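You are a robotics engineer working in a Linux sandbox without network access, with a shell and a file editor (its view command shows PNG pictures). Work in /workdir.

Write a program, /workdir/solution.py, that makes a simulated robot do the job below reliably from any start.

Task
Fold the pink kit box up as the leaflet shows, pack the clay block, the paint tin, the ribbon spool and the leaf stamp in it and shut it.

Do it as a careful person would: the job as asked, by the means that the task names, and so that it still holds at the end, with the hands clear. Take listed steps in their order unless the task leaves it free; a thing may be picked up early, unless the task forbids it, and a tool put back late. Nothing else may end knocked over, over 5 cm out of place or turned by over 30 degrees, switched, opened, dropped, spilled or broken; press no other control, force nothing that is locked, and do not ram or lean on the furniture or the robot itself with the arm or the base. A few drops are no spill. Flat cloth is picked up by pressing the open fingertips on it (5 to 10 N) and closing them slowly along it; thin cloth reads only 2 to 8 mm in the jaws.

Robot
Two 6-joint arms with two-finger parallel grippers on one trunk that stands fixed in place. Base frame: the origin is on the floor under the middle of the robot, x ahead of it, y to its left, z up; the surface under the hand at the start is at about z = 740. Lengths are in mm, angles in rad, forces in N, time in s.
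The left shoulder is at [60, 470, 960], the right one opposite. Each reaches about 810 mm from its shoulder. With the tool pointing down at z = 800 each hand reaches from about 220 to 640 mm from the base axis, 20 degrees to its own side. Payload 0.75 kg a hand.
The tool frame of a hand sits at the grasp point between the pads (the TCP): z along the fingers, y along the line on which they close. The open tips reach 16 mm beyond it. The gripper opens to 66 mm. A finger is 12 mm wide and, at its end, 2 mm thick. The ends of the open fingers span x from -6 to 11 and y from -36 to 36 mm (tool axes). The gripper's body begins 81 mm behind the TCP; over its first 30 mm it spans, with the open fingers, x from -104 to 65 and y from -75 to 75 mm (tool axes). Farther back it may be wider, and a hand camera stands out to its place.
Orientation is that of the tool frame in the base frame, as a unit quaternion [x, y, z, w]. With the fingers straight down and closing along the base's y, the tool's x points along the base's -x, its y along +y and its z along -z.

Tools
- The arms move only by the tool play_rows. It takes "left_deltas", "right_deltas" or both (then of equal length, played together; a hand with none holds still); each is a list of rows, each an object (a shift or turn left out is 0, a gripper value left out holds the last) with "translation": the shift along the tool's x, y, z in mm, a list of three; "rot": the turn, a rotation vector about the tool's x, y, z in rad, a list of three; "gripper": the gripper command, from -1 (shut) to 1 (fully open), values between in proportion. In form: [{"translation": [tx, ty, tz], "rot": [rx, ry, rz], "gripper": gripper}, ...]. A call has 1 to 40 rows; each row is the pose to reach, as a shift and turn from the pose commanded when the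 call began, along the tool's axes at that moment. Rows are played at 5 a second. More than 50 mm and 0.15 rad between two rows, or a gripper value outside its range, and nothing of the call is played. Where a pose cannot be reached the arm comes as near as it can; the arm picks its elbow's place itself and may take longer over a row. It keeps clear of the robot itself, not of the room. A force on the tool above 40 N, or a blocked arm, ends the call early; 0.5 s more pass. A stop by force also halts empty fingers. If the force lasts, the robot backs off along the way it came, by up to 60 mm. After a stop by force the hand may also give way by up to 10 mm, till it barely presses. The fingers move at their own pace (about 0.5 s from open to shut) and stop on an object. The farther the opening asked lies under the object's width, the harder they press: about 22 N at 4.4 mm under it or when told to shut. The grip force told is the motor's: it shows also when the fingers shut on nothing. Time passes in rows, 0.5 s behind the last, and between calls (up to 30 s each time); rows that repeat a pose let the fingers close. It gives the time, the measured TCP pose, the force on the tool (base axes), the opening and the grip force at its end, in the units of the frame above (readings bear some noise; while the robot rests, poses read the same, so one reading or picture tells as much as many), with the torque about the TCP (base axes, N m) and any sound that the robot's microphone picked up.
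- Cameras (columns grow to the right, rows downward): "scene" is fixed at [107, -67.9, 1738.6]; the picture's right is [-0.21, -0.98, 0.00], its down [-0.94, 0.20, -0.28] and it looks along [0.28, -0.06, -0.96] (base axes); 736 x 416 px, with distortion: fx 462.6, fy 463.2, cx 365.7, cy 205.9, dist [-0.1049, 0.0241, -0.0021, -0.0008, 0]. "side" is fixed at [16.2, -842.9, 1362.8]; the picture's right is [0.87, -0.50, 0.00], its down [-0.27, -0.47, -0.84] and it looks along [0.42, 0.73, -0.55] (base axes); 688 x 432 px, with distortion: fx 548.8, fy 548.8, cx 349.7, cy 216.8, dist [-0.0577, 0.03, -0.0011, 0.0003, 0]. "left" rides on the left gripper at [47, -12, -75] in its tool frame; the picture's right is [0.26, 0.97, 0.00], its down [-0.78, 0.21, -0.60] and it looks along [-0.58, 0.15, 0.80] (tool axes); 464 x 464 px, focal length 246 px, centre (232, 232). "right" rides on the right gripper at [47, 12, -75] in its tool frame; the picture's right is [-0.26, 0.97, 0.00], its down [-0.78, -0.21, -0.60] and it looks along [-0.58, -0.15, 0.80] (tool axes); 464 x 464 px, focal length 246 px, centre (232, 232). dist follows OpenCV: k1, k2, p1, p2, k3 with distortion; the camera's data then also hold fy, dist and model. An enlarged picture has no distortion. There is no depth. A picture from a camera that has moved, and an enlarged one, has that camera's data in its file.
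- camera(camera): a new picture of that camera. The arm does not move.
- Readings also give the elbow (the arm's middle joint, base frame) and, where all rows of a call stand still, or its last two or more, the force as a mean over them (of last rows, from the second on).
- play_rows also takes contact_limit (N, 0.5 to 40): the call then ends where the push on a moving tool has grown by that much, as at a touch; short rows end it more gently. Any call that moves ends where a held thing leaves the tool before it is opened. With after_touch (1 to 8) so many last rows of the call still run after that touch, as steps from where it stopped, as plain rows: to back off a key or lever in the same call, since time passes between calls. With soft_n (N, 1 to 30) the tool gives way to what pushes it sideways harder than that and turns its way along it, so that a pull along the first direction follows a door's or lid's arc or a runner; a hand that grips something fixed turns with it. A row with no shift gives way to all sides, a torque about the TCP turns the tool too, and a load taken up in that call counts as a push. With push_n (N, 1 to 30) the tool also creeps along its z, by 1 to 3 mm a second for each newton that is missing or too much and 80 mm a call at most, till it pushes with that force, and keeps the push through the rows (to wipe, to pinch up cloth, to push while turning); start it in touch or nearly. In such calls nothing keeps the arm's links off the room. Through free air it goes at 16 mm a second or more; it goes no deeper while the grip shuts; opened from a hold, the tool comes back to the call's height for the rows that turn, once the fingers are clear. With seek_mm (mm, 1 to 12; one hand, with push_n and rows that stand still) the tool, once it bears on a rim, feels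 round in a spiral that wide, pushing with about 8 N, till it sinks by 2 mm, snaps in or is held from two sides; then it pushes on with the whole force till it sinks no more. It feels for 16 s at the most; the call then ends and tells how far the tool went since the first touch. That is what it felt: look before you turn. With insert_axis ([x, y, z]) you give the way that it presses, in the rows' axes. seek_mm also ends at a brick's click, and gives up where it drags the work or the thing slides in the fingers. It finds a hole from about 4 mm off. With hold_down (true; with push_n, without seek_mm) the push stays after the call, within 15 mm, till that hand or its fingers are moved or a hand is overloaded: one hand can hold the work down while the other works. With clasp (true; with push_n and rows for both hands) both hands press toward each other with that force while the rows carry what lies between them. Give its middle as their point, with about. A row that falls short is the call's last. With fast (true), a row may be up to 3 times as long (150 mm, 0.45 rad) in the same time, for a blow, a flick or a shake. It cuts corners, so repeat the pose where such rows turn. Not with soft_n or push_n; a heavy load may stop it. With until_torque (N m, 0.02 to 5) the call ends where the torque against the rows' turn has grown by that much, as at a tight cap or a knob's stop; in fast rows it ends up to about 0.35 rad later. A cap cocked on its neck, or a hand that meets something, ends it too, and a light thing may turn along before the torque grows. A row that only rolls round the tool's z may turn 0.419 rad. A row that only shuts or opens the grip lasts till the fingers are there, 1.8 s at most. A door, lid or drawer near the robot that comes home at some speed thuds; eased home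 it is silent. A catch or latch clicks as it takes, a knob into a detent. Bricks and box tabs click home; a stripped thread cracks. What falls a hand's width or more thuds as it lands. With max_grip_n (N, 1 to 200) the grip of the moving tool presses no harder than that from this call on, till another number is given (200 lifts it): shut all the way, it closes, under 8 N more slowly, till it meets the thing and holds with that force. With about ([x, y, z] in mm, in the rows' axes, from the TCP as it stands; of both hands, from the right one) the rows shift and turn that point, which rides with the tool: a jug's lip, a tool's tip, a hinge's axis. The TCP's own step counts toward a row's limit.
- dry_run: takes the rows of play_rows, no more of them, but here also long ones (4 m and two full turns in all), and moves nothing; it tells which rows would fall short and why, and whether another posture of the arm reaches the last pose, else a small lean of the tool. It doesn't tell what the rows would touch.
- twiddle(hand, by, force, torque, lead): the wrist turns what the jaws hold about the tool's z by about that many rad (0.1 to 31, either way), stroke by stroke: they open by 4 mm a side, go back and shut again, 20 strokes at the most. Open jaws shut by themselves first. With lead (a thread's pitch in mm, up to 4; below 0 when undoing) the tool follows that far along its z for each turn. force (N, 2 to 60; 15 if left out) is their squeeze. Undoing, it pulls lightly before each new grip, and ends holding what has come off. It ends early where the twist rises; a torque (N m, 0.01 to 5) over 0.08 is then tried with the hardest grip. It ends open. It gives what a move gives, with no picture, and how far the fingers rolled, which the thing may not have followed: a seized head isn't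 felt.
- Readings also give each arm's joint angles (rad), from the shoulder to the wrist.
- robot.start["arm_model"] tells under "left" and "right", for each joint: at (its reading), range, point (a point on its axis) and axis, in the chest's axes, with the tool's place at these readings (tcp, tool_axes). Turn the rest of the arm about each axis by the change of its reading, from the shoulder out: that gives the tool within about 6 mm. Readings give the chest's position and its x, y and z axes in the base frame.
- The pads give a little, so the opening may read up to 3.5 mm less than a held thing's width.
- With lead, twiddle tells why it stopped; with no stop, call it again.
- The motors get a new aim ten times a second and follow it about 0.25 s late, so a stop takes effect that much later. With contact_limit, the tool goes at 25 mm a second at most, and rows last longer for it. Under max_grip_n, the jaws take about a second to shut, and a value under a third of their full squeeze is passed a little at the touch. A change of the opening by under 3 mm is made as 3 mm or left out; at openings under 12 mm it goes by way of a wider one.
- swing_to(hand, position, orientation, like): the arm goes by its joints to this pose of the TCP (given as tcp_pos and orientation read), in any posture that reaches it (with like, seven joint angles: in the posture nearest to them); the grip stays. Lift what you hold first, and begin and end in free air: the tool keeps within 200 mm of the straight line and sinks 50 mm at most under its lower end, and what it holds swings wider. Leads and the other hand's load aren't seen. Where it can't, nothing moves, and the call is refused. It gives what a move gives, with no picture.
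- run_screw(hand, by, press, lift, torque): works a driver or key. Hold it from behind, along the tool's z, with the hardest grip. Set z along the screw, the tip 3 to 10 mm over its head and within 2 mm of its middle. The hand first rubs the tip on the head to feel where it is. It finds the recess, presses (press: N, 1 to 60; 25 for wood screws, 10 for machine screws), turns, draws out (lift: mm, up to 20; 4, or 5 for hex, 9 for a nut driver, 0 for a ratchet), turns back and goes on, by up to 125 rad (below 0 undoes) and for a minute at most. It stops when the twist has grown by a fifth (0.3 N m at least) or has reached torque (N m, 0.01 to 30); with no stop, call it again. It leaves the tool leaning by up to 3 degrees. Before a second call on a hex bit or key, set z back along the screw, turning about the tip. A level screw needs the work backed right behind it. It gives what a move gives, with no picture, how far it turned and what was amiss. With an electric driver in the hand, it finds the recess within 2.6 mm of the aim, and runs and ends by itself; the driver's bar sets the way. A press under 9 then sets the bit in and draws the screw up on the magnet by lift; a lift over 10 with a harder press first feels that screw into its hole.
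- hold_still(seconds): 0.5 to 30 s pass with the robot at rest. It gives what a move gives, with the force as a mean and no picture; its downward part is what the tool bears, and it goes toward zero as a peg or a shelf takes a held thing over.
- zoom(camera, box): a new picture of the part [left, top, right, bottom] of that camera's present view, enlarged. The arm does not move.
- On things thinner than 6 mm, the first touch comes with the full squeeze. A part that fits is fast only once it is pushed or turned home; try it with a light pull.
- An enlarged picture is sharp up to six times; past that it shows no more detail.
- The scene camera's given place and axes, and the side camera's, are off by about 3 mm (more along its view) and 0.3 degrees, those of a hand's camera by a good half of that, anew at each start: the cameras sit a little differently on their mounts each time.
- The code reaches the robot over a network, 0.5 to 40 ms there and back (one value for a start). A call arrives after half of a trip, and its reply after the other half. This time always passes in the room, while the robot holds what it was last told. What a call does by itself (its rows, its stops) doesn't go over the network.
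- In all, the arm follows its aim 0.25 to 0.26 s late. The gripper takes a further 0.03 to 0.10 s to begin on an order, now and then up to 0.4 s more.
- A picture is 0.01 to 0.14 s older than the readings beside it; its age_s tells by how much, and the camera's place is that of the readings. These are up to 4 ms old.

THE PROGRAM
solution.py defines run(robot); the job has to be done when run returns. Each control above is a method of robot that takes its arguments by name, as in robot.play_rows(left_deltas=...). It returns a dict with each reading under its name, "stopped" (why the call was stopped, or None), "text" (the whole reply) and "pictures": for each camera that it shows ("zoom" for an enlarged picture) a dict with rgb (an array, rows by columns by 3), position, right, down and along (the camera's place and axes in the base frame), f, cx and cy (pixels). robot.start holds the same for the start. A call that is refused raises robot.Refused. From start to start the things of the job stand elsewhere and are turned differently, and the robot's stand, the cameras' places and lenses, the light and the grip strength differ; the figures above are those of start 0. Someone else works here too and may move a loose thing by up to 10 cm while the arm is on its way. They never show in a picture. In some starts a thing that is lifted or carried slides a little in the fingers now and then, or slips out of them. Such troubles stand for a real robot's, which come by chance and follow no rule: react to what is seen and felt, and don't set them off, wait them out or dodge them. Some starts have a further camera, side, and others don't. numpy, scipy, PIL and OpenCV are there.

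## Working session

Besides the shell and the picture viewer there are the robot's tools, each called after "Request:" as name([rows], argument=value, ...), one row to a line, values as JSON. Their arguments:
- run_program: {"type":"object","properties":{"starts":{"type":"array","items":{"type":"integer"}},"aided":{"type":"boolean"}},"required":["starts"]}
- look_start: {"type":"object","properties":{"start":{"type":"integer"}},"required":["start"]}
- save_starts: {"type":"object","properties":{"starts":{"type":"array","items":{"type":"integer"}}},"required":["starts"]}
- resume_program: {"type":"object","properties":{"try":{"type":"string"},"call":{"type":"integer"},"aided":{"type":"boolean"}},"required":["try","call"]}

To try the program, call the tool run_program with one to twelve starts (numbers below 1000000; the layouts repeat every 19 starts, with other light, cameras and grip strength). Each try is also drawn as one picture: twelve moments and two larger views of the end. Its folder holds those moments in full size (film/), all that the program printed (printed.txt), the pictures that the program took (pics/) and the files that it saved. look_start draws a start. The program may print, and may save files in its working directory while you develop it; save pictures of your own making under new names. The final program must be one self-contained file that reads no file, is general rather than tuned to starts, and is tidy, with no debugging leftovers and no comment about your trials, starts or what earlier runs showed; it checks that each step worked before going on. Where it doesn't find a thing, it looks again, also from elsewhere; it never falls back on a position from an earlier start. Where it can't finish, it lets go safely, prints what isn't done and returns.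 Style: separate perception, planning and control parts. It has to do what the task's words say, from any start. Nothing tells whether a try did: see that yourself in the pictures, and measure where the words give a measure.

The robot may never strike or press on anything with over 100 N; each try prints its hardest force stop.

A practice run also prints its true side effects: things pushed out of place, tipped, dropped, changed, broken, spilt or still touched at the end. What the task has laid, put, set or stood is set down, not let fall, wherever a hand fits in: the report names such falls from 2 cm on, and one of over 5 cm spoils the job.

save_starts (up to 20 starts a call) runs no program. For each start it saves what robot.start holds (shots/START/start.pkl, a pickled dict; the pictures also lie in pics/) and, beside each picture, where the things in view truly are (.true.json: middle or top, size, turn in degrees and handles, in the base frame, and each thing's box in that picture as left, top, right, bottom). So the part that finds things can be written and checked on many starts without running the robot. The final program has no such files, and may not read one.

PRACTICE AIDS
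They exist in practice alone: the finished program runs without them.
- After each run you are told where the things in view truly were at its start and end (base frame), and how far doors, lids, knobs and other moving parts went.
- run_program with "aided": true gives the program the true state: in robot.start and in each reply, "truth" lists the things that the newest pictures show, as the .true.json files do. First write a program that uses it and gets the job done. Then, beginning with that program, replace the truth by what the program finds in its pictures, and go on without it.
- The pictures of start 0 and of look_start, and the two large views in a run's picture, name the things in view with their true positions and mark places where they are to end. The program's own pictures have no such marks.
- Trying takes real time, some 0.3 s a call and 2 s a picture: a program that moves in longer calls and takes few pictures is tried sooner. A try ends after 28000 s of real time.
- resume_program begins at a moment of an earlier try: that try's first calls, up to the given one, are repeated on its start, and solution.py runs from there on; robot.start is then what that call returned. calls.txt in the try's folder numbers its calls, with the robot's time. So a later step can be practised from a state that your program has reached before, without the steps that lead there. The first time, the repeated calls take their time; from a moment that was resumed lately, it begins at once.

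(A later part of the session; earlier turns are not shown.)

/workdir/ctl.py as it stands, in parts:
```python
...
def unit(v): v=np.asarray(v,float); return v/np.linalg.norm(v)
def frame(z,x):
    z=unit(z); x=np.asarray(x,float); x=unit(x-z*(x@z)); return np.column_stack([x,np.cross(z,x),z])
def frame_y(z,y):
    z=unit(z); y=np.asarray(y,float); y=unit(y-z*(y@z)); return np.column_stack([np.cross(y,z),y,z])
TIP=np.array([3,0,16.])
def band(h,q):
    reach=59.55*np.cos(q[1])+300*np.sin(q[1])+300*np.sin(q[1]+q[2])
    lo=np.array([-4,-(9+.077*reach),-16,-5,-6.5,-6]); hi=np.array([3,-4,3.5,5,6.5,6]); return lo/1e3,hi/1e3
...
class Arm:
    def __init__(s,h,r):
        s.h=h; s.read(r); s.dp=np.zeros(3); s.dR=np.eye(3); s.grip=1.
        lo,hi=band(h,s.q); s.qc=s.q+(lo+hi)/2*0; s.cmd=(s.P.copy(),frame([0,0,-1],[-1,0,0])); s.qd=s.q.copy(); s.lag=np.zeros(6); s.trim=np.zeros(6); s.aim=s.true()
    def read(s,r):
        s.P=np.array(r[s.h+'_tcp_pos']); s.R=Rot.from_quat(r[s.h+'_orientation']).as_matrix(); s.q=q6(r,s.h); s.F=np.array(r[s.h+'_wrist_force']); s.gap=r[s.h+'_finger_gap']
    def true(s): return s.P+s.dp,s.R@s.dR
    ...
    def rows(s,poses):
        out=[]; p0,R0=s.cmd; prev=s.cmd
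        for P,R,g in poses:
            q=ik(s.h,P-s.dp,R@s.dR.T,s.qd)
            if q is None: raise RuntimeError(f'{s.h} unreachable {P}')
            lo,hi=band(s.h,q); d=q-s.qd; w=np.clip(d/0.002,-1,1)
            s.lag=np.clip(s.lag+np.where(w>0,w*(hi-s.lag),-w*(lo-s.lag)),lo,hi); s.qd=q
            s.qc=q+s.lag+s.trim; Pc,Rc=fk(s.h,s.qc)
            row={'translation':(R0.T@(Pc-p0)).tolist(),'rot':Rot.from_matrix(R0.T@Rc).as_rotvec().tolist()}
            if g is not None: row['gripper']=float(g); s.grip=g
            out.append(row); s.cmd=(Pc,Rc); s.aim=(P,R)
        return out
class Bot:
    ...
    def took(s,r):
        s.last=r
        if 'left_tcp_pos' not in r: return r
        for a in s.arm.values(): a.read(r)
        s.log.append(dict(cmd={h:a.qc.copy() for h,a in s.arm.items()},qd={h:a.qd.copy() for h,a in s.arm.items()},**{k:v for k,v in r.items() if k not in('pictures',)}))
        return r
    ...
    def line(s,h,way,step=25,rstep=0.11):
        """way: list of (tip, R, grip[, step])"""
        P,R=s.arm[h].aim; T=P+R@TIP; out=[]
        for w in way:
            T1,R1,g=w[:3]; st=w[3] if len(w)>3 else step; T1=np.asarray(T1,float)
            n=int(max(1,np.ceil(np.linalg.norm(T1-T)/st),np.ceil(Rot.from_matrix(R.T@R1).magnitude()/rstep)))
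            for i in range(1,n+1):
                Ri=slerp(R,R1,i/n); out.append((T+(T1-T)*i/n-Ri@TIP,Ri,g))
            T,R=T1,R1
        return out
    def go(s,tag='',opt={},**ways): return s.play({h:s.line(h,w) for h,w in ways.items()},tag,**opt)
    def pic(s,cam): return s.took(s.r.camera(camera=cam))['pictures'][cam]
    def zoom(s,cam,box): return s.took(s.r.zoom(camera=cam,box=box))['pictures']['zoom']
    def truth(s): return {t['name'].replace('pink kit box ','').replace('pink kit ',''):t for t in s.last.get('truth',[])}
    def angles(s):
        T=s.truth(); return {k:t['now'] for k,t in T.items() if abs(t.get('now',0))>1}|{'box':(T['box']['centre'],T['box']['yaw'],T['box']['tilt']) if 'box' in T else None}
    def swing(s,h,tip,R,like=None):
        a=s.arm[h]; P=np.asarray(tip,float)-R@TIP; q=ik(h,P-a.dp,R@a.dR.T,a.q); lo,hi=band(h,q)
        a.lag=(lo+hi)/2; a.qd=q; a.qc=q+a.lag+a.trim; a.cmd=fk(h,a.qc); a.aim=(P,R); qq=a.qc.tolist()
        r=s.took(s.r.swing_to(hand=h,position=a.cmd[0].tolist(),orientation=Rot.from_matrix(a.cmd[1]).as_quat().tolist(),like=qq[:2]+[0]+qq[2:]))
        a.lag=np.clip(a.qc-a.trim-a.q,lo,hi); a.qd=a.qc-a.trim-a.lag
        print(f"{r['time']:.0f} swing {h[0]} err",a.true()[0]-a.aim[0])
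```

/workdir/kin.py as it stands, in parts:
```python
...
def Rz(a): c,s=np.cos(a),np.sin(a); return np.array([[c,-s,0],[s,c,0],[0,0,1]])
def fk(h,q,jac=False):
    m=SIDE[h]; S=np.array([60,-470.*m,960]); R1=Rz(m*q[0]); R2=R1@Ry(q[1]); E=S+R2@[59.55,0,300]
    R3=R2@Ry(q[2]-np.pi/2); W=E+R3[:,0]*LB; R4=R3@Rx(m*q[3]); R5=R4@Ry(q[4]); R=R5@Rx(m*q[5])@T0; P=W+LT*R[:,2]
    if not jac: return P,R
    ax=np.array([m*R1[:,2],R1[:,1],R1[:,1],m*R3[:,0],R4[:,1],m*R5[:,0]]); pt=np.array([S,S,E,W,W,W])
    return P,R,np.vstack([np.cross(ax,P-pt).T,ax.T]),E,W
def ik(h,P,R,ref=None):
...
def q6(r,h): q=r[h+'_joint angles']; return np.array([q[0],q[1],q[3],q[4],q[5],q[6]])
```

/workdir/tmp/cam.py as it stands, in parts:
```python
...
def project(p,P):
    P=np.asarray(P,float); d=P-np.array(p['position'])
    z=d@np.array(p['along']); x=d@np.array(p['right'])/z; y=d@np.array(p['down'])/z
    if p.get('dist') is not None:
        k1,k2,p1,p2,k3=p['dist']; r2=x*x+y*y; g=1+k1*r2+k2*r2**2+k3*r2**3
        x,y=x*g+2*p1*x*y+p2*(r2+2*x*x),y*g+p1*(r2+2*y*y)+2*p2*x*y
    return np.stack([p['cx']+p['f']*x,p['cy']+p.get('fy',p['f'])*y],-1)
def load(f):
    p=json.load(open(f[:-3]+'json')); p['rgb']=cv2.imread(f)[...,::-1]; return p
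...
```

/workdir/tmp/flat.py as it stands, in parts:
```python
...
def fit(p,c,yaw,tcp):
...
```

```bash
cd /workdir; cat kin.py; cat tmp/flat.py; cat tmp/cam.py; cat sheet.py; ls runs tmp
```

```text
import numpy as np
from scipy.spatial.transform import Rotation as Rot
SIDE={'left':-1,'right':1}
T0=np.array([[0,0,1.],[0,1,0],[-1,0,0]])
LA=np.hypot(59.55,300); AA=np.arctan2(59.55,300); LB=300.; LT=200.
def Rx(a): c,s=np.cos(a),np.sin(a); return np.array([[1,0,0],[0,c,-s],[0,s,c]])
def Ry(a): c,s=np.cos(a),np.sin(a); return np.array([[c,0,s],[0,1,0],[-s,0,c]])
def Rz(a): c,s=np.cos(a),np.sin(a); return np.array([[c,-s,0],[s,c,0],[0,0,1]])
def fk(h,q,jac=False):
    m=SIDE[h]; S=np.array([60,-470.*m,960]); R1=Rz(m*q[0]); R2=R1@Ry(q[1]); E=S+R2@[59.55,0,300]
    R3=R2@Ry(q[2]-np.pi/2); W=E+R3[:,0]*LB; R4=R3@Rx(m*q[3]); R5=R4@Ry(q[4]); R=R5@Rx(m*q[5])@T0; P=W+LT*R[:,2]
    if not jac: return P,R
    ax=np.array([m*R1[:,2],R1[:,1],R1[:,1],m*R3[:,0],R4[:,1],m*R5[:,0]]); pt=np.array([S,S,E,W,W,W])
    return P,R,np.vstack([np.cross(ax,P-pt).T,ax.T]),E,W
def ik(h,P,R,ref=None):
    m=SIDE[h]; d=P-LT*R[:,2]-[60,-470.*m,960]; a=np.arctan2(d[1],d[0]); r=np.hypot(d[0],d[1]); D=np.hypot(r,d[2])
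    if D>=LA+LB: return None
    q2=np.arctan2(r,d[2])-np.arccos((LA*LA+D*D-LB*LB)/(2*LA*D))-AA
    q3=np.pi-np.arccos((LA*LA+LB*LB-D*D)/(2*LA*LB))+AA
    M=(Rz(a)@Ry(q2+q3-np.pi/2)).T@R@T0.T
    q5=np.arccos(np.clip(M[0,0],-1,1)); q4=np.arctan2(M[1,0],-M[2,0]); q6=np.arctan2(M[0,1],M[0,2])
    q=np.array([m*a,q2,q3,m*q4,q5,m*q6])
    if ref is not None:
        w=lambda x:(x+np.pi)%(2*np.pi)-np.pi
        q2_=q.copy(); q2_[3]=w(q[3]+np.pi); q2_[4]*=-1; q2_[5]=w(q[5]+np.pi)
        if abs(q2_-ref).sum()<abs(q-ref).sum(): q=q2_
    return q
def q6(r,h): q=r[h+'_joint angles']; return np.array([q[0],q[1],q[3],q[4],q[5],q[6]])
import sys; sys.path.insert(0,'/workdir/tmp')
from cam import *
from scipy.optimize import least_squares
from scipy.spatial.transform import Rotation as Rot
from scipy import ndimage as ndi
def mirror(h): return h+[(a,-b) for a,b in h[::-1]]
def flip(h): return [(a,-b) for a,b in h[::-1]]
FE=[(88.5,90),(148.5,90),(148.5,123),(128,133),(88.5,133)]
BE=[(-88.5,90),(-88.5,133),(-123.5,133),(-143.5,123),(-143.5,90)]
SW=[(-88.5,86.5),(88.5,86.5),(88.5,134.5),(-88.5,134.5)]
WG=[(-146,82.5),(-147,91),(-152,99),(-162,108),(-176,117),(-190,123.5),(-290,124),(-306,82.5)]
POLY=[mirror([(91.5,86.5),(-91.5,86.5)]),FE,flip(FE),BE,flip(BE),SW,flip(SW),WG,flip(WG),
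 mirror([(140,88),(98,88),(91.5,86.5)]),mirror([(193,81),(140,84.5)]),[(193,29.5),(196,31.5),(196,62),(193,64)],flip([(193,29.5),(196,31.5),(196,62),(193,64)]),
 mirror([(-91.5,86.5),(-140,86.5)]),mirror([(-140,83),(-312.5,83)]),mirror([(-312.5,80),(-352.5,68)])]
S=4; O=np.array([450,250])
M=np.zeros((500*S,750*S),np.uint8)
for p in POLY: cv2.fillPoly(M,[np.round(((np.array(p)+O)*S-.5)*16).astype(np.int32)],1,shift=4)
for s in(1,-1): cv2.fillPoly(M,[np.round(((np.array([(83,29.5*s),(87.5,29.5*s),(87.5,66*s),(83,66*s)])+O)*S-.5)*16).astype(np.int32)],0,shift=4)
SDF=(ndi.distance_transform_edt(1-M)-ndi.distance_transform_edt(M))/S
def sdf(q): return ndi.map_coordinates(SDF,[(q[:,1]+O[1])*S-.5,(q[:,0]+O[0])*S-.5],order=1,mode='nearest')
def edges(rgb):
    f=cv2.GaussianBlur(rgb.astype(np.float32),(0,0),0.8); r,g,b=f[...,0],f[...,1],f[...,2]
    q=np.log((r+4)/(g+4)); br=f.max(2)
    pink=(q>0.28)&(br>45)&(b>g*0.72); green=(q<0.02)&(br>30)&(g>b)
    gd=ndi.distance_transform_edt(~green); pd=ndi.distance_transform_edt(~pink)
    d=r-g; 
    loc=(cv2.dilate(d,np.ones((7,7)))+cv2.erode(d,np.ones((7,7))))/2
    m=(d>loc); e=m^ndi.binary_erosion(m)
    ys,xs=np.nonzero(e&(gd<3.5)&(pd<3.5))
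    return np.stack([xs,ys],1)+.5
def rays(p,uv):
    xy=np.stack([(uv[:,0]-p['cx'])/p['f'],(uv[:,1]-p['cy'])/p.get('fy',p['f'])],1)
    if p.get('dist') is not None: xy=cv2.undistortPoints(xy[:,None].astype(np.float64),np.eye(3),np.array(p['dist'],float))[:,0]
    return xy[:,:1]*np.array(p['right'])+xy[:,1:]*np.array(p['down'])+np.array(p['along'])
def fit(p,c,yaw,tcp):
    uv=edges(p['rgb']); D=rays(p,uv); B=Rot.from_euler('z',yaw-90,degrees=True).as_matrix()
    def res(x,D=D):
        R=Rot.from_rotvec(x[3:]/57.3).as_matrix(); o=tcp+x[:3]+R@(np.array(p['position'])-tcp); d=D@R.T
        t=(742.5-o[2])/np.minimum(d[:,2],-.1); P=o+t[:,None]*d
        return np.r_[sdf(((P-c)@B)[:,:2])*200/t,x[:3]/10,x[3:]/4]
    x=np.zeros(6)
    for fs in (15,6,2,0.7): x=least_squares(res,x,loss='cauchy',f_scale=fs).x
    r=res(x)[:-6]
    return x,len(r),np.mean(abs(r)<1),np.median(abs(r))
if __name__=='__main__':
    import pickle
    np.set_printoptions(precision=1,suppress=True)
    for i in range(19):
        d=pickle.load(open(f'shots/{i}/start.pkl','rb')); T={t['name']:t for t in json.load(open(f'shots/{i}/pics/000_scene.true.json'))['things']}
        b=T['pink kit box']
        for h in('left','right','scene'):
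            tcp=np.array(d[h+'_tcp_pos']) if h!='scene' else np.array(b['centre'])
            x,n,a,m=fit(d['pictures'][h],np.array(b['centre']),b['yaw'],tcp); print(i,h,x,n,round(a,2),round(m,2),end='  |  ')
        print()
import numpy as np, cv2, json
def project(p,P):
    P=np.asarray(P,float); d=P-np.array(p['position'])
    z=d@np.array(p['along']); x=d@np.array(p['right'])/z; y=d@np.array(p['down'])/z
    if p.get('dist') is not None:
        k1,k2,p1,p2,k3=p['dist']; r2=x*x+y*y; g=1+k1*r2+k2*r2**2+k3*r2**3
        x,y=x*g+2*p1*x*y+p2*(r2+2*x*x),y*g+p1*(r2+2*y*y)+2*p2*x*y
    return np.stack([p['cx']+p['f']*x,p['cy']+p.get('fy',p['f'])*y],-1)
def load(f):
    p=json.load(open(f[:-3]+'json')); p['rgb']=cv2.imread(f)[...,::-1]; return p
def ortho(p,z,x0=0,x1=900,y0=-800,y1=500,s=2.):
    X,Y=np.meshgrid(np.arange(x1,x0,-s),np.arange(y1,y0,-s),indexing='ij')
    uv=project(p,np.stack([X,Y,np.full_like(X,z)],-1)).astype(np.float32)
    return cv2.remap(np.ascontiguousarray(p['rgb']),uv[...,0]-.5,uv[...,1]-.5,cv2.INTER_LINEAR)
import sys,glob,os
from PIL import Image, ImageDraw
run=sorted(glob.glob('runs/*'+(sys.argv[1] if sys.argv[1]!='-' else '')+'*'))[-1] if not os.path.isdir(sys.argv[1]) else sys.argv[1]
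fs=[f for f in sorted(glob.glob(run+'/pics/*.png')) if not os.path.basename(f).startswith('000')]
sel=eval('fs'+sys.argv[2]) if len(sys.argv)>2 else fs
H=int(sys.argv[3]) if len(sys.argv)>3 else 380
ims=[]
for f in sel:
    im=Image.open(f).convert('RGB'); im=im.resize((im.width*H//im.height,H)); ImageDraw.Draw(im).text((3,3),os.path.basename(f)[:-4],fill='yellow'); ims.append(im)
rows=[[]]
for im in ims:
    if sum(i.width for i in rows[-1])+im.width>1560: rows.append([])
    rows[-1].append(im)
W=Image.new('RGB',(max(sum(i.width for i in r) for r in rows),H*len(rows)))
for k,r in enumerate(rows):
    x=0
    for im in r: W.paste(im,(x,k*H)); x+=im.width
W.save('tmp/a.png'); print(run,len(fs))
runs:
002_start0
003_start0
004_start17
005_start6
006_start11
007_start6
008_start12
009_start12
010_start12
011_start12
012_start12
013_start12
014_start7

tmp:
__pycache__
a.png
an1.py
an2.py
an3.py
an4.py
blank_raw.png
cam.py
flat.py
leaflet.png
mosaic.py
o.py
o2.py
o3.py
scenes0.png
scenes1.png
scenes2.png
tab.py
```

View /workdir/start0/pics/000_scene.png

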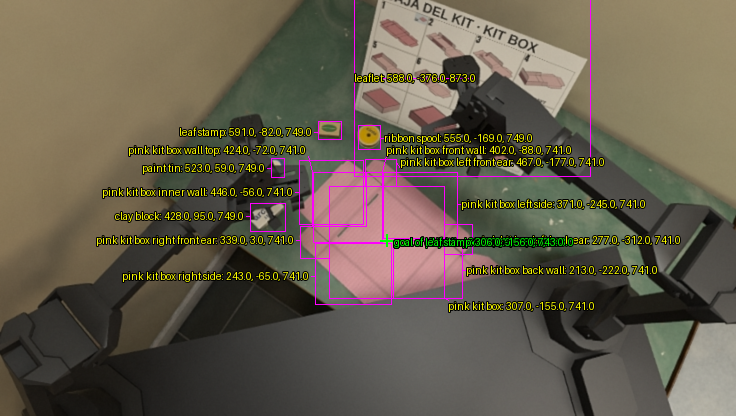

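View /workdir/start0/pics/000_side.png

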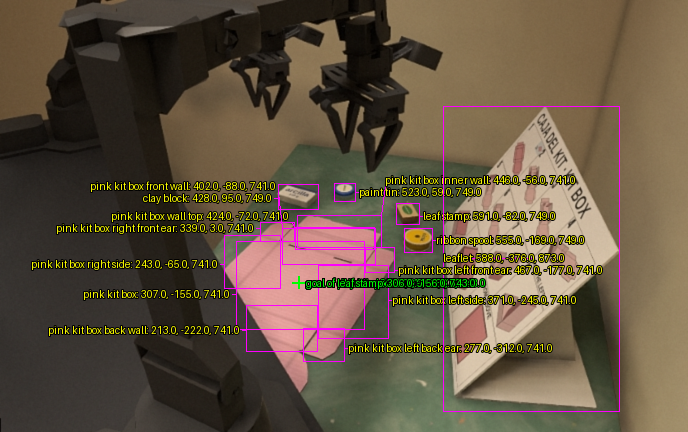

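View /workdir/tmp/leaflet.png

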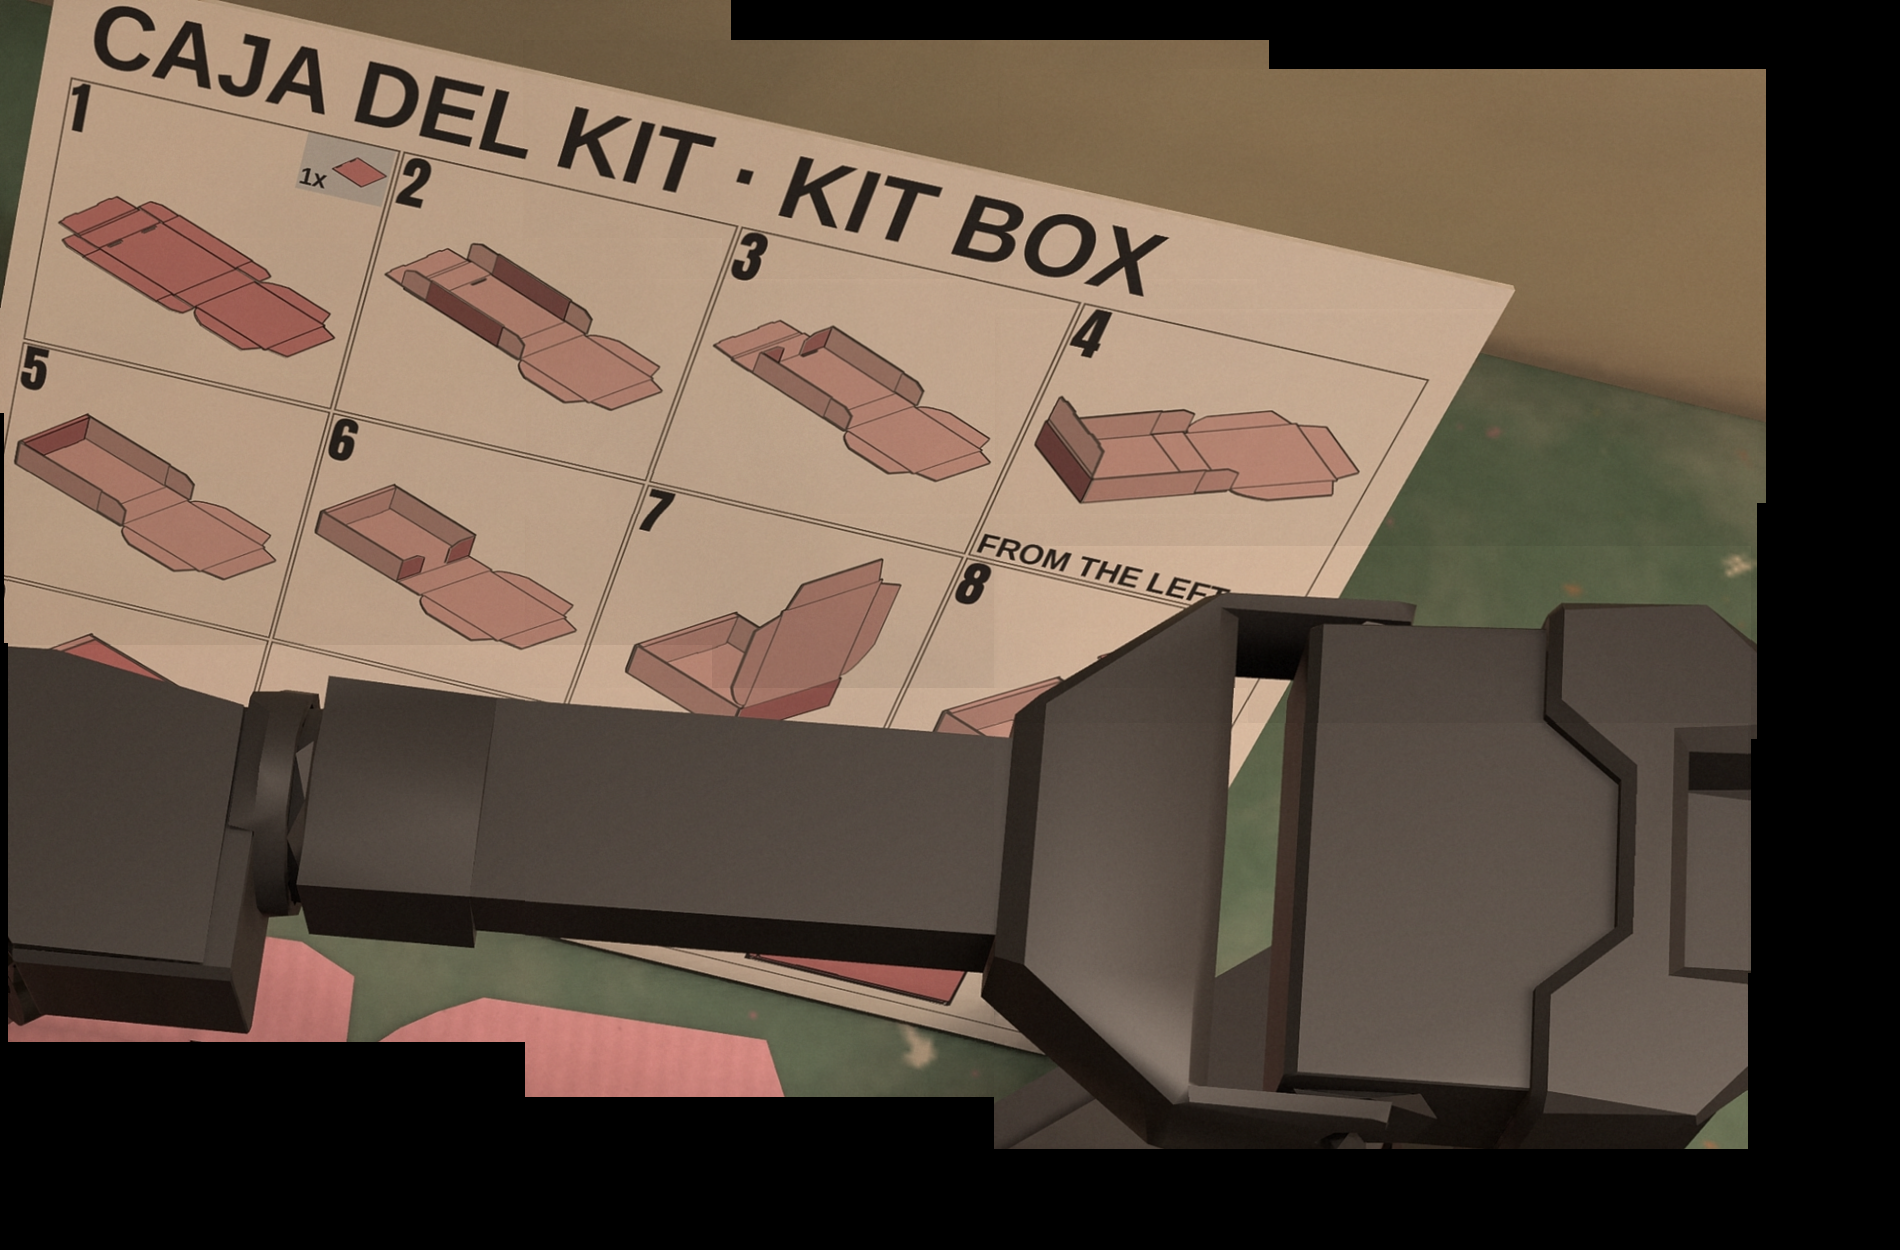

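```bash
cd /workdir; ls runs/014_start7 runs/012_start12; cat runs/012_start12/printed.txt | cut -c1-220; cat runs/014_start7/printed.txt | cut -c1-220; python3 -c "
import json
for t in json.load(open('shots/7/pics/000_scene.true.json'))['things']: print(t)
"
```

```text
runs/012_start12:
calls.txt
film
film.png
log.pkl
pics
printed.txt
solution.py

runs/014_start7:
calls.txt
film
film.png
pics
printed.txt
solution.py
2 swing r err [ 1.9  2.3 11.4]
3 swing l err [ 1.6  0.9 -8.7]
calib left q [1.17, 0.51, 1.56, -0.02, 0.57, 1.23] [ 0.  -2.4  2.5 -1.9  2.4  4.3] tool [-0.3 -3.3 -1.2] [ 0.9  0.2 -5.2] 777 0.93
6  l err [ 0.1 -0.7 -0.4] F [-2.3  6.5  1.9] gap 66.0
6  r err [ 1.2  0.1 -0.2] F [-7.4 -1.9  1.6] gap 66.0
calib right q [0.34, 0.73, 1.5, 0.74, 1.46, -0.8] [-2.7 -0.6 -0.9  0.  -2.  -0.6] tool [2.2 0.3 1.8] [ 1.5 -1.3 -0.6] 609 0.9
down tip [   2.8 -124.1   29. ] F [-5.6  4.7  5.4] {'box': ([299.0, -123.0, 741.0], 138.0, 0)}
lift tip [  0.3 -98.7  56.1] F [ 6.9 -3.6 -4.3] {'box': ([298.0, -123.0, 741.0], 138.0, 0)}
back tip [   1.4 -125.8   29.5] F [-7.8  5.1  5.5] {'box': ([298.0, -123.0, 741.0], 138.0, 0)}
under tip [  -0.5 -110.4   45.3] F [  6.6 -16.1  -4.5] {'left side': 20.1, 'box': ([297.0, -123.0, 741.0], 137.0, 0)}
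back tip [   0.1 -149.9   15.2] F [-7.4  6.   5.1] {'left side': 4.7, 'box': ([297.0, -123.0, 741.0], 137.0, 0)}
push tip [   0.6 -101.1   25. ] F [ 7.1 -3.1 -4.3] {'left side': 4.7, 'box': ([297.0, -123.0, 741.0], 137.0, 0)}
  back tip [   0.3 -130.8   24.7] F [-7.5  4.6  3.1] {'left side': 4.7, 'box': ([297.0, -123.0, 741.0], 137.0, 0)}
push tip [  0.2 -88.7  29.9] F [ 6.8 -3.8 -4.3] {'left side': 4.7, 'box': ([297.0, -123.0, 741.0], 137.0, 0)}
  back tip [  -0.9 -131.3   24.1] F [-7.4  4.6  2.6] {'left side': 4.7, 'box': ([297.0, -123.0, 741.0], 137.0, 0)}
push tip [  0.7 -76.7  29.2] F [ 6.5 -3.5 -3.6] {'left side': 4.7, 'box': ([297.0, -123.0, 741.0], 137.0, 0)}
  back tip [  -0.8 -131.2   24.4] F [-8.1  4.5  2.8] {'left side': 4.7, 'box': ([297.0, -123.0, 741.0], 137.0, 0)}
push tip [ -0.3 -65.8  23.5] F [ 2.9 -2.   1.1] {'left side': 4.7, 'box': ([297.0, -123.0, 741.0], 137.0, 0)}
  back tip [  -0.2 -131.2   24.3] F [-6.8  4.4  2.7] {'left side': 4.7, 'box': ([297.0, -123.0, 741.0], 137.0, 0)}
push tip [ -0.  -56.5  18.9] F [ 1.3 -1.4  1.8] {'left side': 4.7, 'box': ([297.0, -123.0, 741.0], 137.0, 0)}
  back tip [  -0.1 -131.3   24.1] F [-6.9  4.8  1.8] {'left side': 4.7, 'box': ([297.0, -123.0, 741.0], 137.0, 0)}
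push tip [  0.4 -55.1  10.7] F [ 1.6 -1.3  3. ] {'left side': 4.7, 'box': ([297.0, -123.0, 741.0], 137.0, 0)}
  back tip [  -1.3 -131.    24. ] F [-6.9  4.3  3.7] {'left side': 4.7, 'box': ([297.0, -123.0, 741.0], 137.0, 0)}
10 s tip [  -0.3 -132.2   24. ] F [-2.9  2.6  1.6] {'left side': 4.7, 'box': ([297.0, -123.0, 741.0], 137.0, 0)}
ear tip [ 70.6 -40.4  24.8] F [10.4 -2.  -3.2] {'left side': 4.7, 'box': ([297.0, -123.0, 741.0], 137.0, 0)}
ear back tip [129.6 -30.6  91.1] F [-1.8 -0.3 -3.5] {'left side': 4.7, 'box': ([297.0, -123.0, 741.0], 137.0, 0)}
1 swing r err [2.1 3.4 9.3]
3 swing l err [ 2.3 -1.7 13.9]
calib left q [1.14, 0.47, 1.56, 0.01, 0.58, 1.18] [-6.8 -7.9  4.8 -2.9  0.3  2.8] tool [ 6.6 -9.2 -1.8] [ 2.3 -1.1 -3.2] 401 0.87
5  l err [-1.6 -1.8 -0.5] F [-3.2  8.1  2. ] gap 65.9
5  r err [ 0.5 -1.   0.8] F [1.3 0.9 2.3] gap 65.9
calib right q [0.39, 0.38, 2.01, 0.75, 0.98, -0.61] [-7.6 -0.2 -7.8 -3.3 -1.1  6. ] tool [ 6.8 -1.6  8.4] [ 3.4  3.9 -4.6] 236 0.98
down [  1.8 -17.    1.3] [ -0.8 -19.    7.1] ([287.0, -117.0, 741.0], 118.0, 0)
lift [-2.5 -0.2 -2.1] [ 3.6 -0.8 -6. ] ([287.0, -117.0, 741.0], 118.0, 0)
back [ 1.3 -0.5  1.3] [-4.9  2.1  1. ] ([287.0, -117.0, 741.0], 118.0, 0)
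down [  2.9 -16.6   1.4] [  0.2 -17.2   4.3] ([287.0, -117.0, 741.0], 118.0, 0)
lift [-1.7 -0.9 -0.9] [ 5.  -1.2 -4.3] ([286.0, -117.0, 741.0], 118.0, 0)
back [ 2.5 -1.2  0.8] [-5.8  2.1  2.4] ([286.0, -117.0, 741.0], 118.0, 0)
down [  2.9 -16.2   1.4] [  0.3 -17.1   4.9] ([286.0, -117.0, 741.0], 118.0, 0)
lift [-2.  -0.6 -1.7] [ 4.4 -1.2 -4.2] ([286.0, -117.0, 741.0], 118.0, 0)
back [ 0.6 -0.6  1.3] [-4.   1.8  2. ] ([286.0, -117.0, 741.0], 118.0, 0)
under [-1.9 -1.1 -1.1] [ 4.4 -1.3 -5.2] ([286.0, -116.0, 741.0], 118.0, 0)
back [ 2.5 -1.1  0.7] [-3.7  1.7  1.8] ([286.0, -116.0, 741.0], 118.0, 0)
{'name': 'pink kit box', 'centre': [286.0, -116.0, 741.0], 'size': [173.0, 183.0, 3.0], 'yaw': 118.0, 'tilt': 0, 'foot_top_z': [740.0, 743.0], 'box': [337, 180, 428, 268]}
{'name': 'clay block', 'centre': [396.0, 90.0, 749.0], 'size': [75.0, 50.0, 18.0], 'yaw': -16.0, 'tilt': 0, 'foot_top_z': [740.0, 758.0], 'box': [292, 183, 311, 203]}
{'name': 'pink kit box inside', 'top': [285.0, -117.0, 743.0], 'size': [146.0, 146.0], 'yaw': 118.0}
{'name': 'paint tin', 'centre': [514.0, -10.0, 749.0], 'size': [46.0, 46.0, 19.0], 'yaw': -152.0, 'tilt': 0, 'foot_top_z': [740.0, 759.0], 'box': [321, 141, 338, 159]}
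{'name': 'ribbon spool', 'centre': [568.0, -139.0, 749.0], 'size': [52.0, 52.0, 18.0], 'yaw': -172.0, 'tilt': 0, 'foot_top_z': [740.0, 758.0], 'box': [363, 115, 381, 135]}
{'name': 'leaf stamp', 'centre': [624.0, -59.0, 749.0], 'size': [50.0, 34.0, 19.0], 'yaw': -100.0, 'tilt': 0, 'foot_top_z': [740.0, 759.0], 'box': [332, 104, 350, 117]}
{'name': 'pink kit box left side', 'centre': [338.0, -214.0, 741.0], 'moves': 'turns', 'axis': [-0.88, -0.47, 0.0], 'pivot': [327.0, -193.0, 741.0], 'now': 0.0, 'shut_open': [90.0, 0.0], 'box': [387, 175, 441, 233]}
{'name': 'pink kit box left front ear', 'centre': [442.0, -159.0, 741.0], 'handles': [[457.0, -140.0, 741.0]], 'moves': 'turns', 'axis': [0.47, -0.88, 0.0], 'pivot': [416.0, -173.0, 741.0], 'now': -0.0, 'shut_open': [90.0, 0.0], 'box': [375, 156, 393, 180]}
{'name': 'pink kit box left back ear', 'centre': [236.0, -268.0, 741.0], 'handles': [[214.0, -269.0, 741.0]], 'moves': 'turns', 'axis': [-0.47, 0.88, 0.0], 'pivot': [260.0, -256.0, 741.0], 'now': 0.0, 'shut_open': [90.0, 0.0], 'box': [428, 222, 450, 247]}
{'name': 'pink kit box front wall', 'centre': [389.0, -62.0, 741.0], 'moves': 'turns', 'axis': [0.47, -0.88, 0.0], 'pivot': [367.0, -73.0, 741.0], 'now': -0.0, 'shut_open': [90.0, 0.0], 'box': [336, 166, 386, 214]}
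{'name': 'pink kit box wall top', 'centre': [413.0, -49.0, 741.0], 'moves': 'turns', 'axis': [0.47, -0.88, 0.0], 'pivot': [410.0, -51.0, 741.0], 'now': -0.0, 'shut_open': [90.0, 0.0], 'box': [335, 165, 374, 196]}
{'name': 'leaflet', 'centre': [577.0, -365.0, 873.0], 'size': [420.0, 193.0, 265.0], 'yaw': -131.0, 'tilt': 0, 'foot_top_z': [740.0, 1005.0], 'box': [369, 0, 570, 167]}
{'name': 'pink kit box inner wall', 'centre': [437.0, -37.0, 741.0], 'handles': [[451.0, -29.0, 741.0]], 'moves': 'turns', 'axis': [0.47, -0.88, 0.0], 'pivot': [416.0, -48.0, 741.0], 'now': 0.0, 'shut_open': [90.0, 0.0], 'box': [315, 153, 373, 199]}
{'name': 'pink kit box back wall', 'centre': [184.0, -170.0, 741.0], 'moves': 'turns', 'axis': [-0.47, 0.88, 0.0], 'pivot': [205.0, -159.0, 741.0], 'now': -0.0, 'shut_open': [90.0, 0.0], 'box': [386, 233, 439, 267]}
{'name': 'pink kit box right side', 'centre': [235.0, -18.0, 741.0], 'moves': 'turns', 'axis': [0.88, 0.47, 0.0], 'pivot': [246.0, -40.0, 741.0], 'now': 0.0, 'shut_open': [90.0, 0.0], 'box': [322, 220, 373, 272]}
{'name': 'pink kit box right front ear', 'centre': [339.0, 37.0, 741.0], 'handles': [[361.0, 43.0, 741.0]], 'moves': 'turns', 'axis': [0.47, -0.88, 0.0], 'pivot': [312.0, 23.0, 741.0], 'now': -0.0, 'shut_open': [90.0, 0.0], 'box': [312, 209, 323, 229]}
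```

```bash
cd /workdir; ls runs/*/log.pkl; cat > tmp/an5.py <<'E'
import sys,glob,pickle; sys.path.insert(0,'/workdir')
from kin import *
np.set_printoptions(precision=2,suppress=True,linewidth=200)
for h in('left','right'):
  X=[];Y=[];Q=[]
  for f in sorted(glob.glob('runs/*/log.pkl'))[-4:]:
    L=pickle.load(open(f,'rb'))
    for r in L:
        if 'cmd' not in r or r['time']<4: continue
        q=q6(r,h); P,R,J,E,W=fk(h,q,True)
        qq=ik(h,np.array(r[h+'_tcp_pos']),Rot.from_quat(r[h+'_orientation']).as_matrix(),q)
        F=np.array(r[h+'_wrist_force']);M=np.array(r[h+'_moment'])
        tau=-(J[:3].T@F/1000+J[3:].T@M)
        X.append(tau);Y.append((r['cmd'][h]-q)*1000);Q.append(np.r_[(E[0]-60)**2+(E[1]-(470 if h=='left' else -470))**2,np.hypot(*(W-E)[:2]),np.hypot(*(P-W)[:2])])
  X=np.array(X);Y=np.array(Y);Q=np.array(Q);Q[:,0]**=.5
  for j in range(6):
    A=np.c_[X[:,j],np.ones(len(X))]
    if j in(1,2): A=np.c_[A,Q/100]
    c,*_=np.linalg.lstsq(A,Y[:,j],rcond=None); print(h,j+1,len(X),'K',round(1000/c[0]),c[1:],'res',np.std(Y[:,j]-A@c).round(2),'tau range',X[:,j].min().round(2),X[:,j].max().round(2))
E
python3 tmp/an5.py
```

```text
runs/008_start12/log.pkl
runs/010_start12/log.pkl
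runs/011_start12/log.pkl
runs/012_start12/log.pklTraceback (most recent call last):
  File "/workdir/tmp/an5.py", line 14, in <module>
    X.append(tau);Y.append((r['cmd'][h]-q)*1000);Q.append(np.r_[(E[0]-60)**2+(E[1]-(470 if h=='left' else -470))**2,np.hypot(*(W-E)[:2]),np.hypot(*(P-W)[:2])])
                            ~~~~~~~~^^^
TypeError: tuple indices must be integers or slices, not str
```

```bash
cd /workdir; sed -i "s/if 'cmd' not in r or r\['time'\]<4: continue/if 'qd' not in r or r['time']<4: continue/" tmp/an5.py; python3 tmp/an5.py; python3 -c "
import pickle
for f in ['008','010','011','012']:
  L=pickle.load(open(f'runs/{f}_start12/log.pkl','rb')); print(f,len(L),L[3]['cmd'], 'qd' in L[3])
"
```

```text
left 1 59 K 342 [-0.48] res 1.5 tau range -1.16 1.03
left 2 59 K -483 [-142.6   -20.72  -38.67  299.46] res 3.8 tau range -0.42 8.07
left 3 59 K 278 [-250.62   26.74   79.38  -11.7 ] res 1.48 tau range -2.46 4.34
left 4 59 K 46 [2.86] res 3.06 tau range -0.15 0.17
left 5 59 K 98 [-7.55] res 5.41 tau range -1.49 1.24
left 6 59 K 47 [-1.47] res 3.43 tau range -0.1 0.07
right 1 59 K 218 [-0.02] res 3.04 tau range -1.79 6.51
right 2 59 K 81 [-204.33    0.45   69.29   21.38] res 16.77 tau range -1.94 2.79
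right 3 59 K 298 [ 51.07 -23.34  -2.49   7.88] res 3.23 tau range -2.54 4.16
right 4 59 K 290 [5.52] res 6.73 tau range -0.45 1.47
right 5 59 K 2654 [0.18] res 7.6 tau range -3.19 3.49
right 6 59 K 16 [-1.75] res 3.94 tau range -0.19 0.12
008 304 (array([ 373.69616873, -182.22986007,  834.09735239]), array([[-0.8646306 , -0.46983162, -0.17796677],
       [-0.42547988,  0.87313227, -0.23792208],
       [ 0.26717184, -0.12999343, -0.95484078]])) False
010 20 {'left': array([ 1.17500825,  0.87063812,  1.34584657, -0.04356223,  0.39303102,
        1.17272278]), 'right': array([ 0.33575482,  0.7209108 ,  1.48750487,  0.72357409,  1.46404304,
       -0.78552216])} True
011 20 {'left': array([ 1.17582435,  0.8701321 ,  1.35143238, -0.05352401,  0.3836364 ,
        1.18095792]), 'right': array([ 0.33653781,  0.72358284,  1.49420879,  0.74927536,  1.46650532,
       -0.80864498])} True
012 24 {'left': array([ 1.22959746,  0.83329292,  1.44162241, -0.13408966,  0.3529032 ,
        1.30427653]), 'right': array([ 0.33653781,  0.72358284,  1.49420879,  0.74927536,  1.46650532,
       -0.80864498])} True
```

```bash
cd /workdir; python3 - <<'E'
s=open('ctl.py').read()
s=s.replace("TIP=np.array([3,0,16.])","TIP=np.array([3,0,16.]); K=np.array([190,350,280,65,120,50.])")
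s=s.replace("s.aim=s.true()\n","s.aim=s.true(); s.push=np.zeros(3)\n",1)
s=s.replace("for P,R,g in poses:","for P,R,g,F in poses:")
s=s.replace("""lo,hi=band(s.h,q); d=q-s.qd; w=np.clip(d/0.002,-1,1)
            s.lag=np.clip(s.lag+np.where(w>0,w*(hi-s.lag),-w*(lo-s.lag)),lo,hi); s.qd=q
            s.qc=q+s.lag+s.trim;""","""lo,hi=band(s.h,q); J=fk(s.h,q,True)[2]; q=q+(J[:3].T@F+J[3:].T@np.cross(R@TIP,F))/1000/K; s.push=F; d=q-s.qd; w=np.clip(d/0.002,-1,1)
            s.lag=np.clip(s.lag+np.where(w>0,w*(hi-s.lag),-w*(lo-s.lag)),lo,hi); s.qd=q
            s.qc=q+s.lag+s.trim;""")
s=s.replace("P,R=s.arm[h].aim; T=P+R@TIP; out=[]","P,R=s.arm[h].aim; T=P+R@TIP; out=[]; F=s.arm[h].push")
s=s.replace("T1=np.asarray(T1,float)\n","T1=np.asarray(T1,float); F1=np.asarray(w[4],float) if len(w)>4 else np.zeros(3)\n")
s=s.replace("Ri,g))\n            T,R=T1,R1","Ri,g,F+(F1-F)*i/n))\n            T,R,F=T1,R1,F1")
open('ctl.py','w').write(s)
E
cat > solution.py <<'E'
import sys; sys.path.insert(0,'/workdir'); sys.path.insert(0,'/workdir/tmp')
from ctl import *
from cam import project
import flat
def run(robot):
    b=Bot(robot); T=b.truth(); c=np.array(T['box']['centre']); c[2]=740; yaw=T['box']['yaw']
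    B=Rz(np.radians(yaw-90)); u,v,z=B.T; W=lambda *p:c+B@np.array(p,float)
    def calib(h):
        a=b.arm[h]; p=b.pic(h); x,n,f,m=flat.fit(p,c,yaw,a.P)
        dR=a.R.T@Rot.from_rotvec(x[3:]/57.3).as_matrix()@a.R
        print('calib',h,x,np.degrees(Rot.from_matrix(dR).as_rotvec()),n,round(f,2))
        if f>0.75: a.dp=x[:3]; a.dR=dR
    def lean(d,deg): return -z*np.cos(np.radians(deg))+unit(d)*np.sin(np.radians(deg))
    def look():
        p=robot.start['pictures']['scene']; q=project(p,W(0,-50,20)); b.zoom('scene',[int(q[0]-130),int(q[1]-73),int(q[0]+130),int(q[1]+73)])
    RL=frame(lean([.4,-.9,0],30),[-1,0,0]); a=b.arm['right']
    R0=frame(-z,-u)
    b.swing('right',W(0,-105,120),R0); b.swing('left',W(40,120,130),RL)
    b.go(right=[(W(0,-105,70),R0,1)]); calib('right')
    b.verbose=False
    def st(tag): print(tag,B.T@(a.true()[0]-a.aim[0]),B.T@a.F,a.gap,{k:x for k,x in b.angles().items() if k!='box'})
    def pin(vin,zz,phi,gap):
        R=frame_y(lean(-v,phi),v); return W(0,vin,zz)-R[:,1]*gap/2,R
    dn=-z*7
    b.go(right=[(*pin(-72,15,-1.3,66),1),(*pin(-72,2.8,-1.3,66),1,4),(*pin(-72,2.8,-1.3,66),1,4,dn/2),(*pin(-72,2.8,-1.3,66),1,4,dn)]); st('down')
    a.dp[2]-=a.true()[0][2]-a.aim[0][2]
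    b.go(right=[(*pin(-72,2.8,-1.3,66),-1,4,dn)]*4,opt=dict(max_grip_n=5)); st('pinch')
    if a.gap>40:
        g0=a.gap; d=g0-48; vin=-105+g0/2
        for phi in (10,20,30,40):
            gap=d*np.cos(np.radians(phi))+np.sqrt(48**2-(d*np.sin(np.radians(phi)))**2)
            b.go(right=[(*pin(vin,2.8,phi,gap),-1,3,dn)]); st('roll')
        look()
        b.go(right=[(*pin(vin,2.8,40,gap),1,3,dn)]*2); st('open')
    b.go(right=[(W(0,-110,90),R0,1)],opt=dict(max_grip_n=200)); st('up'); look()
    pickle.dump(b,open('b.pkl','wb')) if 0 else None
    pickle.dump(b.log,open('log.pkl','wb'))
E
```

```text
(no output)
```

Request:
run_program(starts=[12], aided=true)

```text
start 12: the program ran to its end; ended at 16 s after 14 calls; force stops 0; side effects: none; picture: runs/015_start12/film.png
truly, at the start (base frame, mm): pink kit box middle [298.0, -121.0, 741.0], turned 138.0 degrees; clay block middle [452.0, 87.0, 749.0], turned -83.0 degrees; pink kit box inside top [297.0, -122.0, 743.0], turned 138.0 degrees; paint tin middle [582.0, 45.0, 749.0], turned -165.0 degrees; ribbon spool middle [550.0, -205.0, 749.0], turned -110.0 degrees; leaf stamp middle [603.0, -141.0, 749.0], turned -82.0 degrees; pink kit box right front ear middle [295.0, 40.0, 741.0], turned to -0.0 degrees (shut 90.0, open 0.0); pink kit box inner wall middle [413.0, 5.0, 741.0], turned to 0.0 degrees (shut 90.0, open 0.0); pink kit box wall top middle [394.0, -15.0, 741.0], turned to -0.0 degrees (shut 90.0, open 0.0); pink kit box front wall middle [376.0, -35.0, 741.0], turned to -0.0 degrees (shut 90.0, open 0.0); pink kit box right side middle [216.0, -47.0, 741.0], turned to 0.0 degrees (shut 90.0, open 0.0); pink kit box left front ear middle [459.0, -108.0, 741.0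], turned to -0.0 degrees (shut 90.0, open 0.0); pink kit box left side middle [381.0, -195.0, 741.0], turned to 0.0 degrees (shut 90.0, open 0.0); pink kit box back wall middle [221.0, -207.0, 741.0], turned to -0.0 degrees (shut 90.0, open 0.0); pink kit box left back ear middle [303.0, -281.0, 741.0], turned to 0.0 degrees (shut 90.0, open 0.0); pink kit box lid middle [147.0, -289.0, 741.0], turned to 0.0 degrees (shut 90.0, open 0.0)
truly, at the end (base frame, mm): pink kit box middle [289.0, -111.0, 742.0], turned 139.0 degrees; clay block middle [452.0, 87.0, 749.0], turned -83.0 degrees; pink kit box inside top [287.0, -112.0, 743.0], turned 139.0 degrees; paint tin middle [582.0, 45.0, 749.0], turned -165.0 degrees; ribbon spool middle [550.0, -205.0, 749.0], turned -110.0 degrees; leaf stamp middle [603.0, -141.0, 749.0], turned -82.0 degrees; pink kit box left side middle [372.0, -184.0, 742.0], turned to 0.8 degrees (shut 90.0, open 0.0); pink kit box right side middle [206.0, -38.0, 742.0], turned to -0.0 degrees (shut 90.0, open 0.0); pink kit box left front ear middle [449.0, -96.0, 742.0], turned to 0.1 degrees (shut 90.0, open 0.0); pink kit box right front ear middle [284.0, 50.0, 742.0], turned to 0.0 degrees (shut 90.0, open 0.0); pink kit box left back ear middle [295.0, -270.0, 742.0], turned to 0.4 degrees (shut 90.0, open 0.0); pink kit box front wall middle [365.0, -24.0, 742.0], turned to 0.2 degrees (shut 90.0, open 0.0); pink kit box back wall middle [212.0, -198.0, 742.0], turned to -0.0 degrees (shut 90.0, open 0.0); pink kit box wall top middle [383.0, -4.0, 742.0], turned to -0.0 degrees (shut 90.0, open 0.0); pink kit box inner wall middle [401.0, 17.0, 742.0], turned to -0.0 degrees (shut 90.0, open 0.0); pink kit box left lid wing middle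 [212.0, -350.0, 742.0], turned to 0.0 degrees (shut 90.0, open 0.0)
truly, parts that move: pink kit box right front ear turns from 90 (shut) to 0 (open) degrees: -0 at the start, -0 to -0 on the way, 0 at the end; pink kit box inner wall turns from 90 (shut) to 0 (open) degrees: 0 at the start, 0 to 0 on the way, -0 at the end; pink kit box wall top turns from 90 (shut) to 0 (open) degrees: -0 at the start, -0 to -0 on the way, -0 at the end; pink kit box front wall turns from 90 (shut) to 0 (open) degrees: -0 at the start, -0 to 0.2 on the way, 0.2 at the end; pink kit box right side turns from 90 (shut) to 0 (open) degrees: 0 at the start, 0 to 0 on the way, -0 at the end; pink kit box left front ear turns from 90 (shut) to 0 (open) degrees: -0 at the start, -0 to 0.1 on the way, 0.1 at the end; pink kit box left side turns from 90 (shut) to 0 (open) degrees: 0 at the start, 0 to 1 on the way, 0.8 at the end; pink kit box back wall turns from 90 (shut) to 0 (open) degrees: -0 at the start, -0 to 0.1 on the way, -0 at the end
2 swing r err [ 1.9  2.9 10.9]
3 swing l err [ 1.5  0.4 -7.2]
4  r err [ 0.5  0.  -0.3] F [0.7 1.5 2. ] gap 66.0
calib right [-2.4  3.9  3.1  1.2 -0.5  0.2] [-0.4 -1.2 -0.2] 438 0.94
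down [ 0.1 -1.3  3.2] [-1.7 -0.2 19. ] 65.8 {}
pinch [-2.1 -0.9  0. ] [ 4.7 -0.5 -1.6] 52.0 {}
roll [-1.5  0.  -0.4] [ 7.6 -0.3 -2.7] 41.2 {}
roll [-2.2 -0.3 -3.2] [-5.8 -0.7  2.8] 24.4 {}
roll [-1.9  0.8 -3.7] [-5.6 -1.9  2.2] 0.0 {}
roll [-1.6  1.  -4.4] [-6.1 -3.4  2.5] 0.0 {}
open [ 2.6 -5.4  7.3] [-4.  -4.5 14.7] 63.4 {}
up [1.1 0.1 1.7] [ 0.   0.3 -4.1] 65.8 {}
```

```bash
cd /workdir; cat > solution.py <<'E'
import sys; sys.path.insert(0,'/workdir'); sys.path.insert(0,'/workdir/tmp')
from ctl import *
from cam import project
import flat
def run(robot):
    b=Bot(robot); T=b.truth(); c=np.array(T['box']['centre']); c[2]=740; yaw=T['box']['yaw']
    B=Rz(np.radians(yaw-90)); u,v,z=B.T; W=lambda *p:c+B@np.array(p,float)
    def calib(h):
        a=b.arm[h]; p=b.pic(h); x,n,f,m=flat.fit(p,c,yaw,a.P)
        dR=a.R.T@Rot.from_rotvec(x[3:]/57.3).as_matrix()@a.R
        print('calib',h,x,np.degrees(Rot.from_matrix(dR).as_rotvec()),n,round(f,2))
        if f>0.75: a.dp=x[:3]; a.dR=dR
    def lean(d,deg): return -z*np.cos(np.radians(deg))+unit(d)*np.sin(np.radians(deg))
    def look():
        p=robot.start['pictures']['scene']; q=project(p,W(0,-50,20)); b.zoom('scene',[int(q[0]-130),int(q[1]-73),int(q[0]+130),int(q[1]+73)])
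    RL=frame(lean([.4,-.9,0],30),[-1,0,0]); a=b.arm['right']
    RR=frame_y(lean(v,25),v); off=RR@[0,33,0]
    b.swing('right',W(0,-145,120)+off,RR); b.swing('left',W(30,50,130),RL)
    b.go(right=[(W(0,-145,50)+off,RR,1)],left=[(W(30,50,70),RL,1)]); calib('right'); calib('left')
    b.verbose=False
    def st(tag):
        A=b.angles(); print(tag,B.T@(a.true()[0]-a.aim[0]),B.T@a.F,*[f'{k} {x}' for k,x in A.items() if k!='box'],(B.T@(A['box'][0]-c))[:2])
    H=lambda vv,fv,fz=8:(W(0,vv,2.8),RL,-1,5,-z*fz+v*fv)
    b.go(left=[(W(0,50,20),RL,-1),H(50,0,0),H(50,0,4),H(50,0)],right=[(W(0,-141,15)+off,RR,1),(W(0,-141,0)+off,RR,1,4),(W(0,-141,0)+off,RR,1,4,-z*4)]); st('down')
    b.go(left=[H(41,-5)],right=[(W(0,-141,0)+off,RR,1,4,-z*4+v*3)]); st('drag')
    def arc(deg,r=48,pre=5,tan=0.5):
        t=np.radians(deg); e=-v*np.cos(t)+z*np.sin(t); n=v*np.sin(t)+z*np.cos(t)
        return (W(0,-86.5-6,1.4)+e*r-n*1.4+off,RR,1,4,-e*pre+n*tan)
    b.go(right=[(W(0,-140,0)+off,RR,1,4,v*5-z*k) for k in (3,2,1,0)]); st('unload')
    for d in range(15,91,15):
        b.go(right=[arc(d-10),arc(d-5),arc(d)],left=[H(42,-4*np.cos(np.radians(d)))]); st(f'arc{d}')
    look()
    def back(d):
        b.go(right=[arc(k,r=40,pre=0,tan=0) for k in range(d,20,-10)]+[(W(0,-150,5)+off,RR,1,8)]); st('  back')
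    b.go(right=[arc(90,58,0,0),arc(50,60,0,0),(W(0,-152,5)+off,RR,1,8)]); st('  back')
    if b.angles().get('left side',0)>12:
        for d in (95,115,135,155,175):
            b.go(right=[(W(0,-130,3)+off,RR,1,8)]+[arc(k,r=38,pre=0,tan=2) for k in range(25,d+1,10)]); st(f'push{d}')
            back(d)
        b.took(robot.hold_still(seconds=10)); look(); st('10 s')
    pickle.dump(b.log,open('log.pkl','wb'))
E
```

```text
(no output)
```

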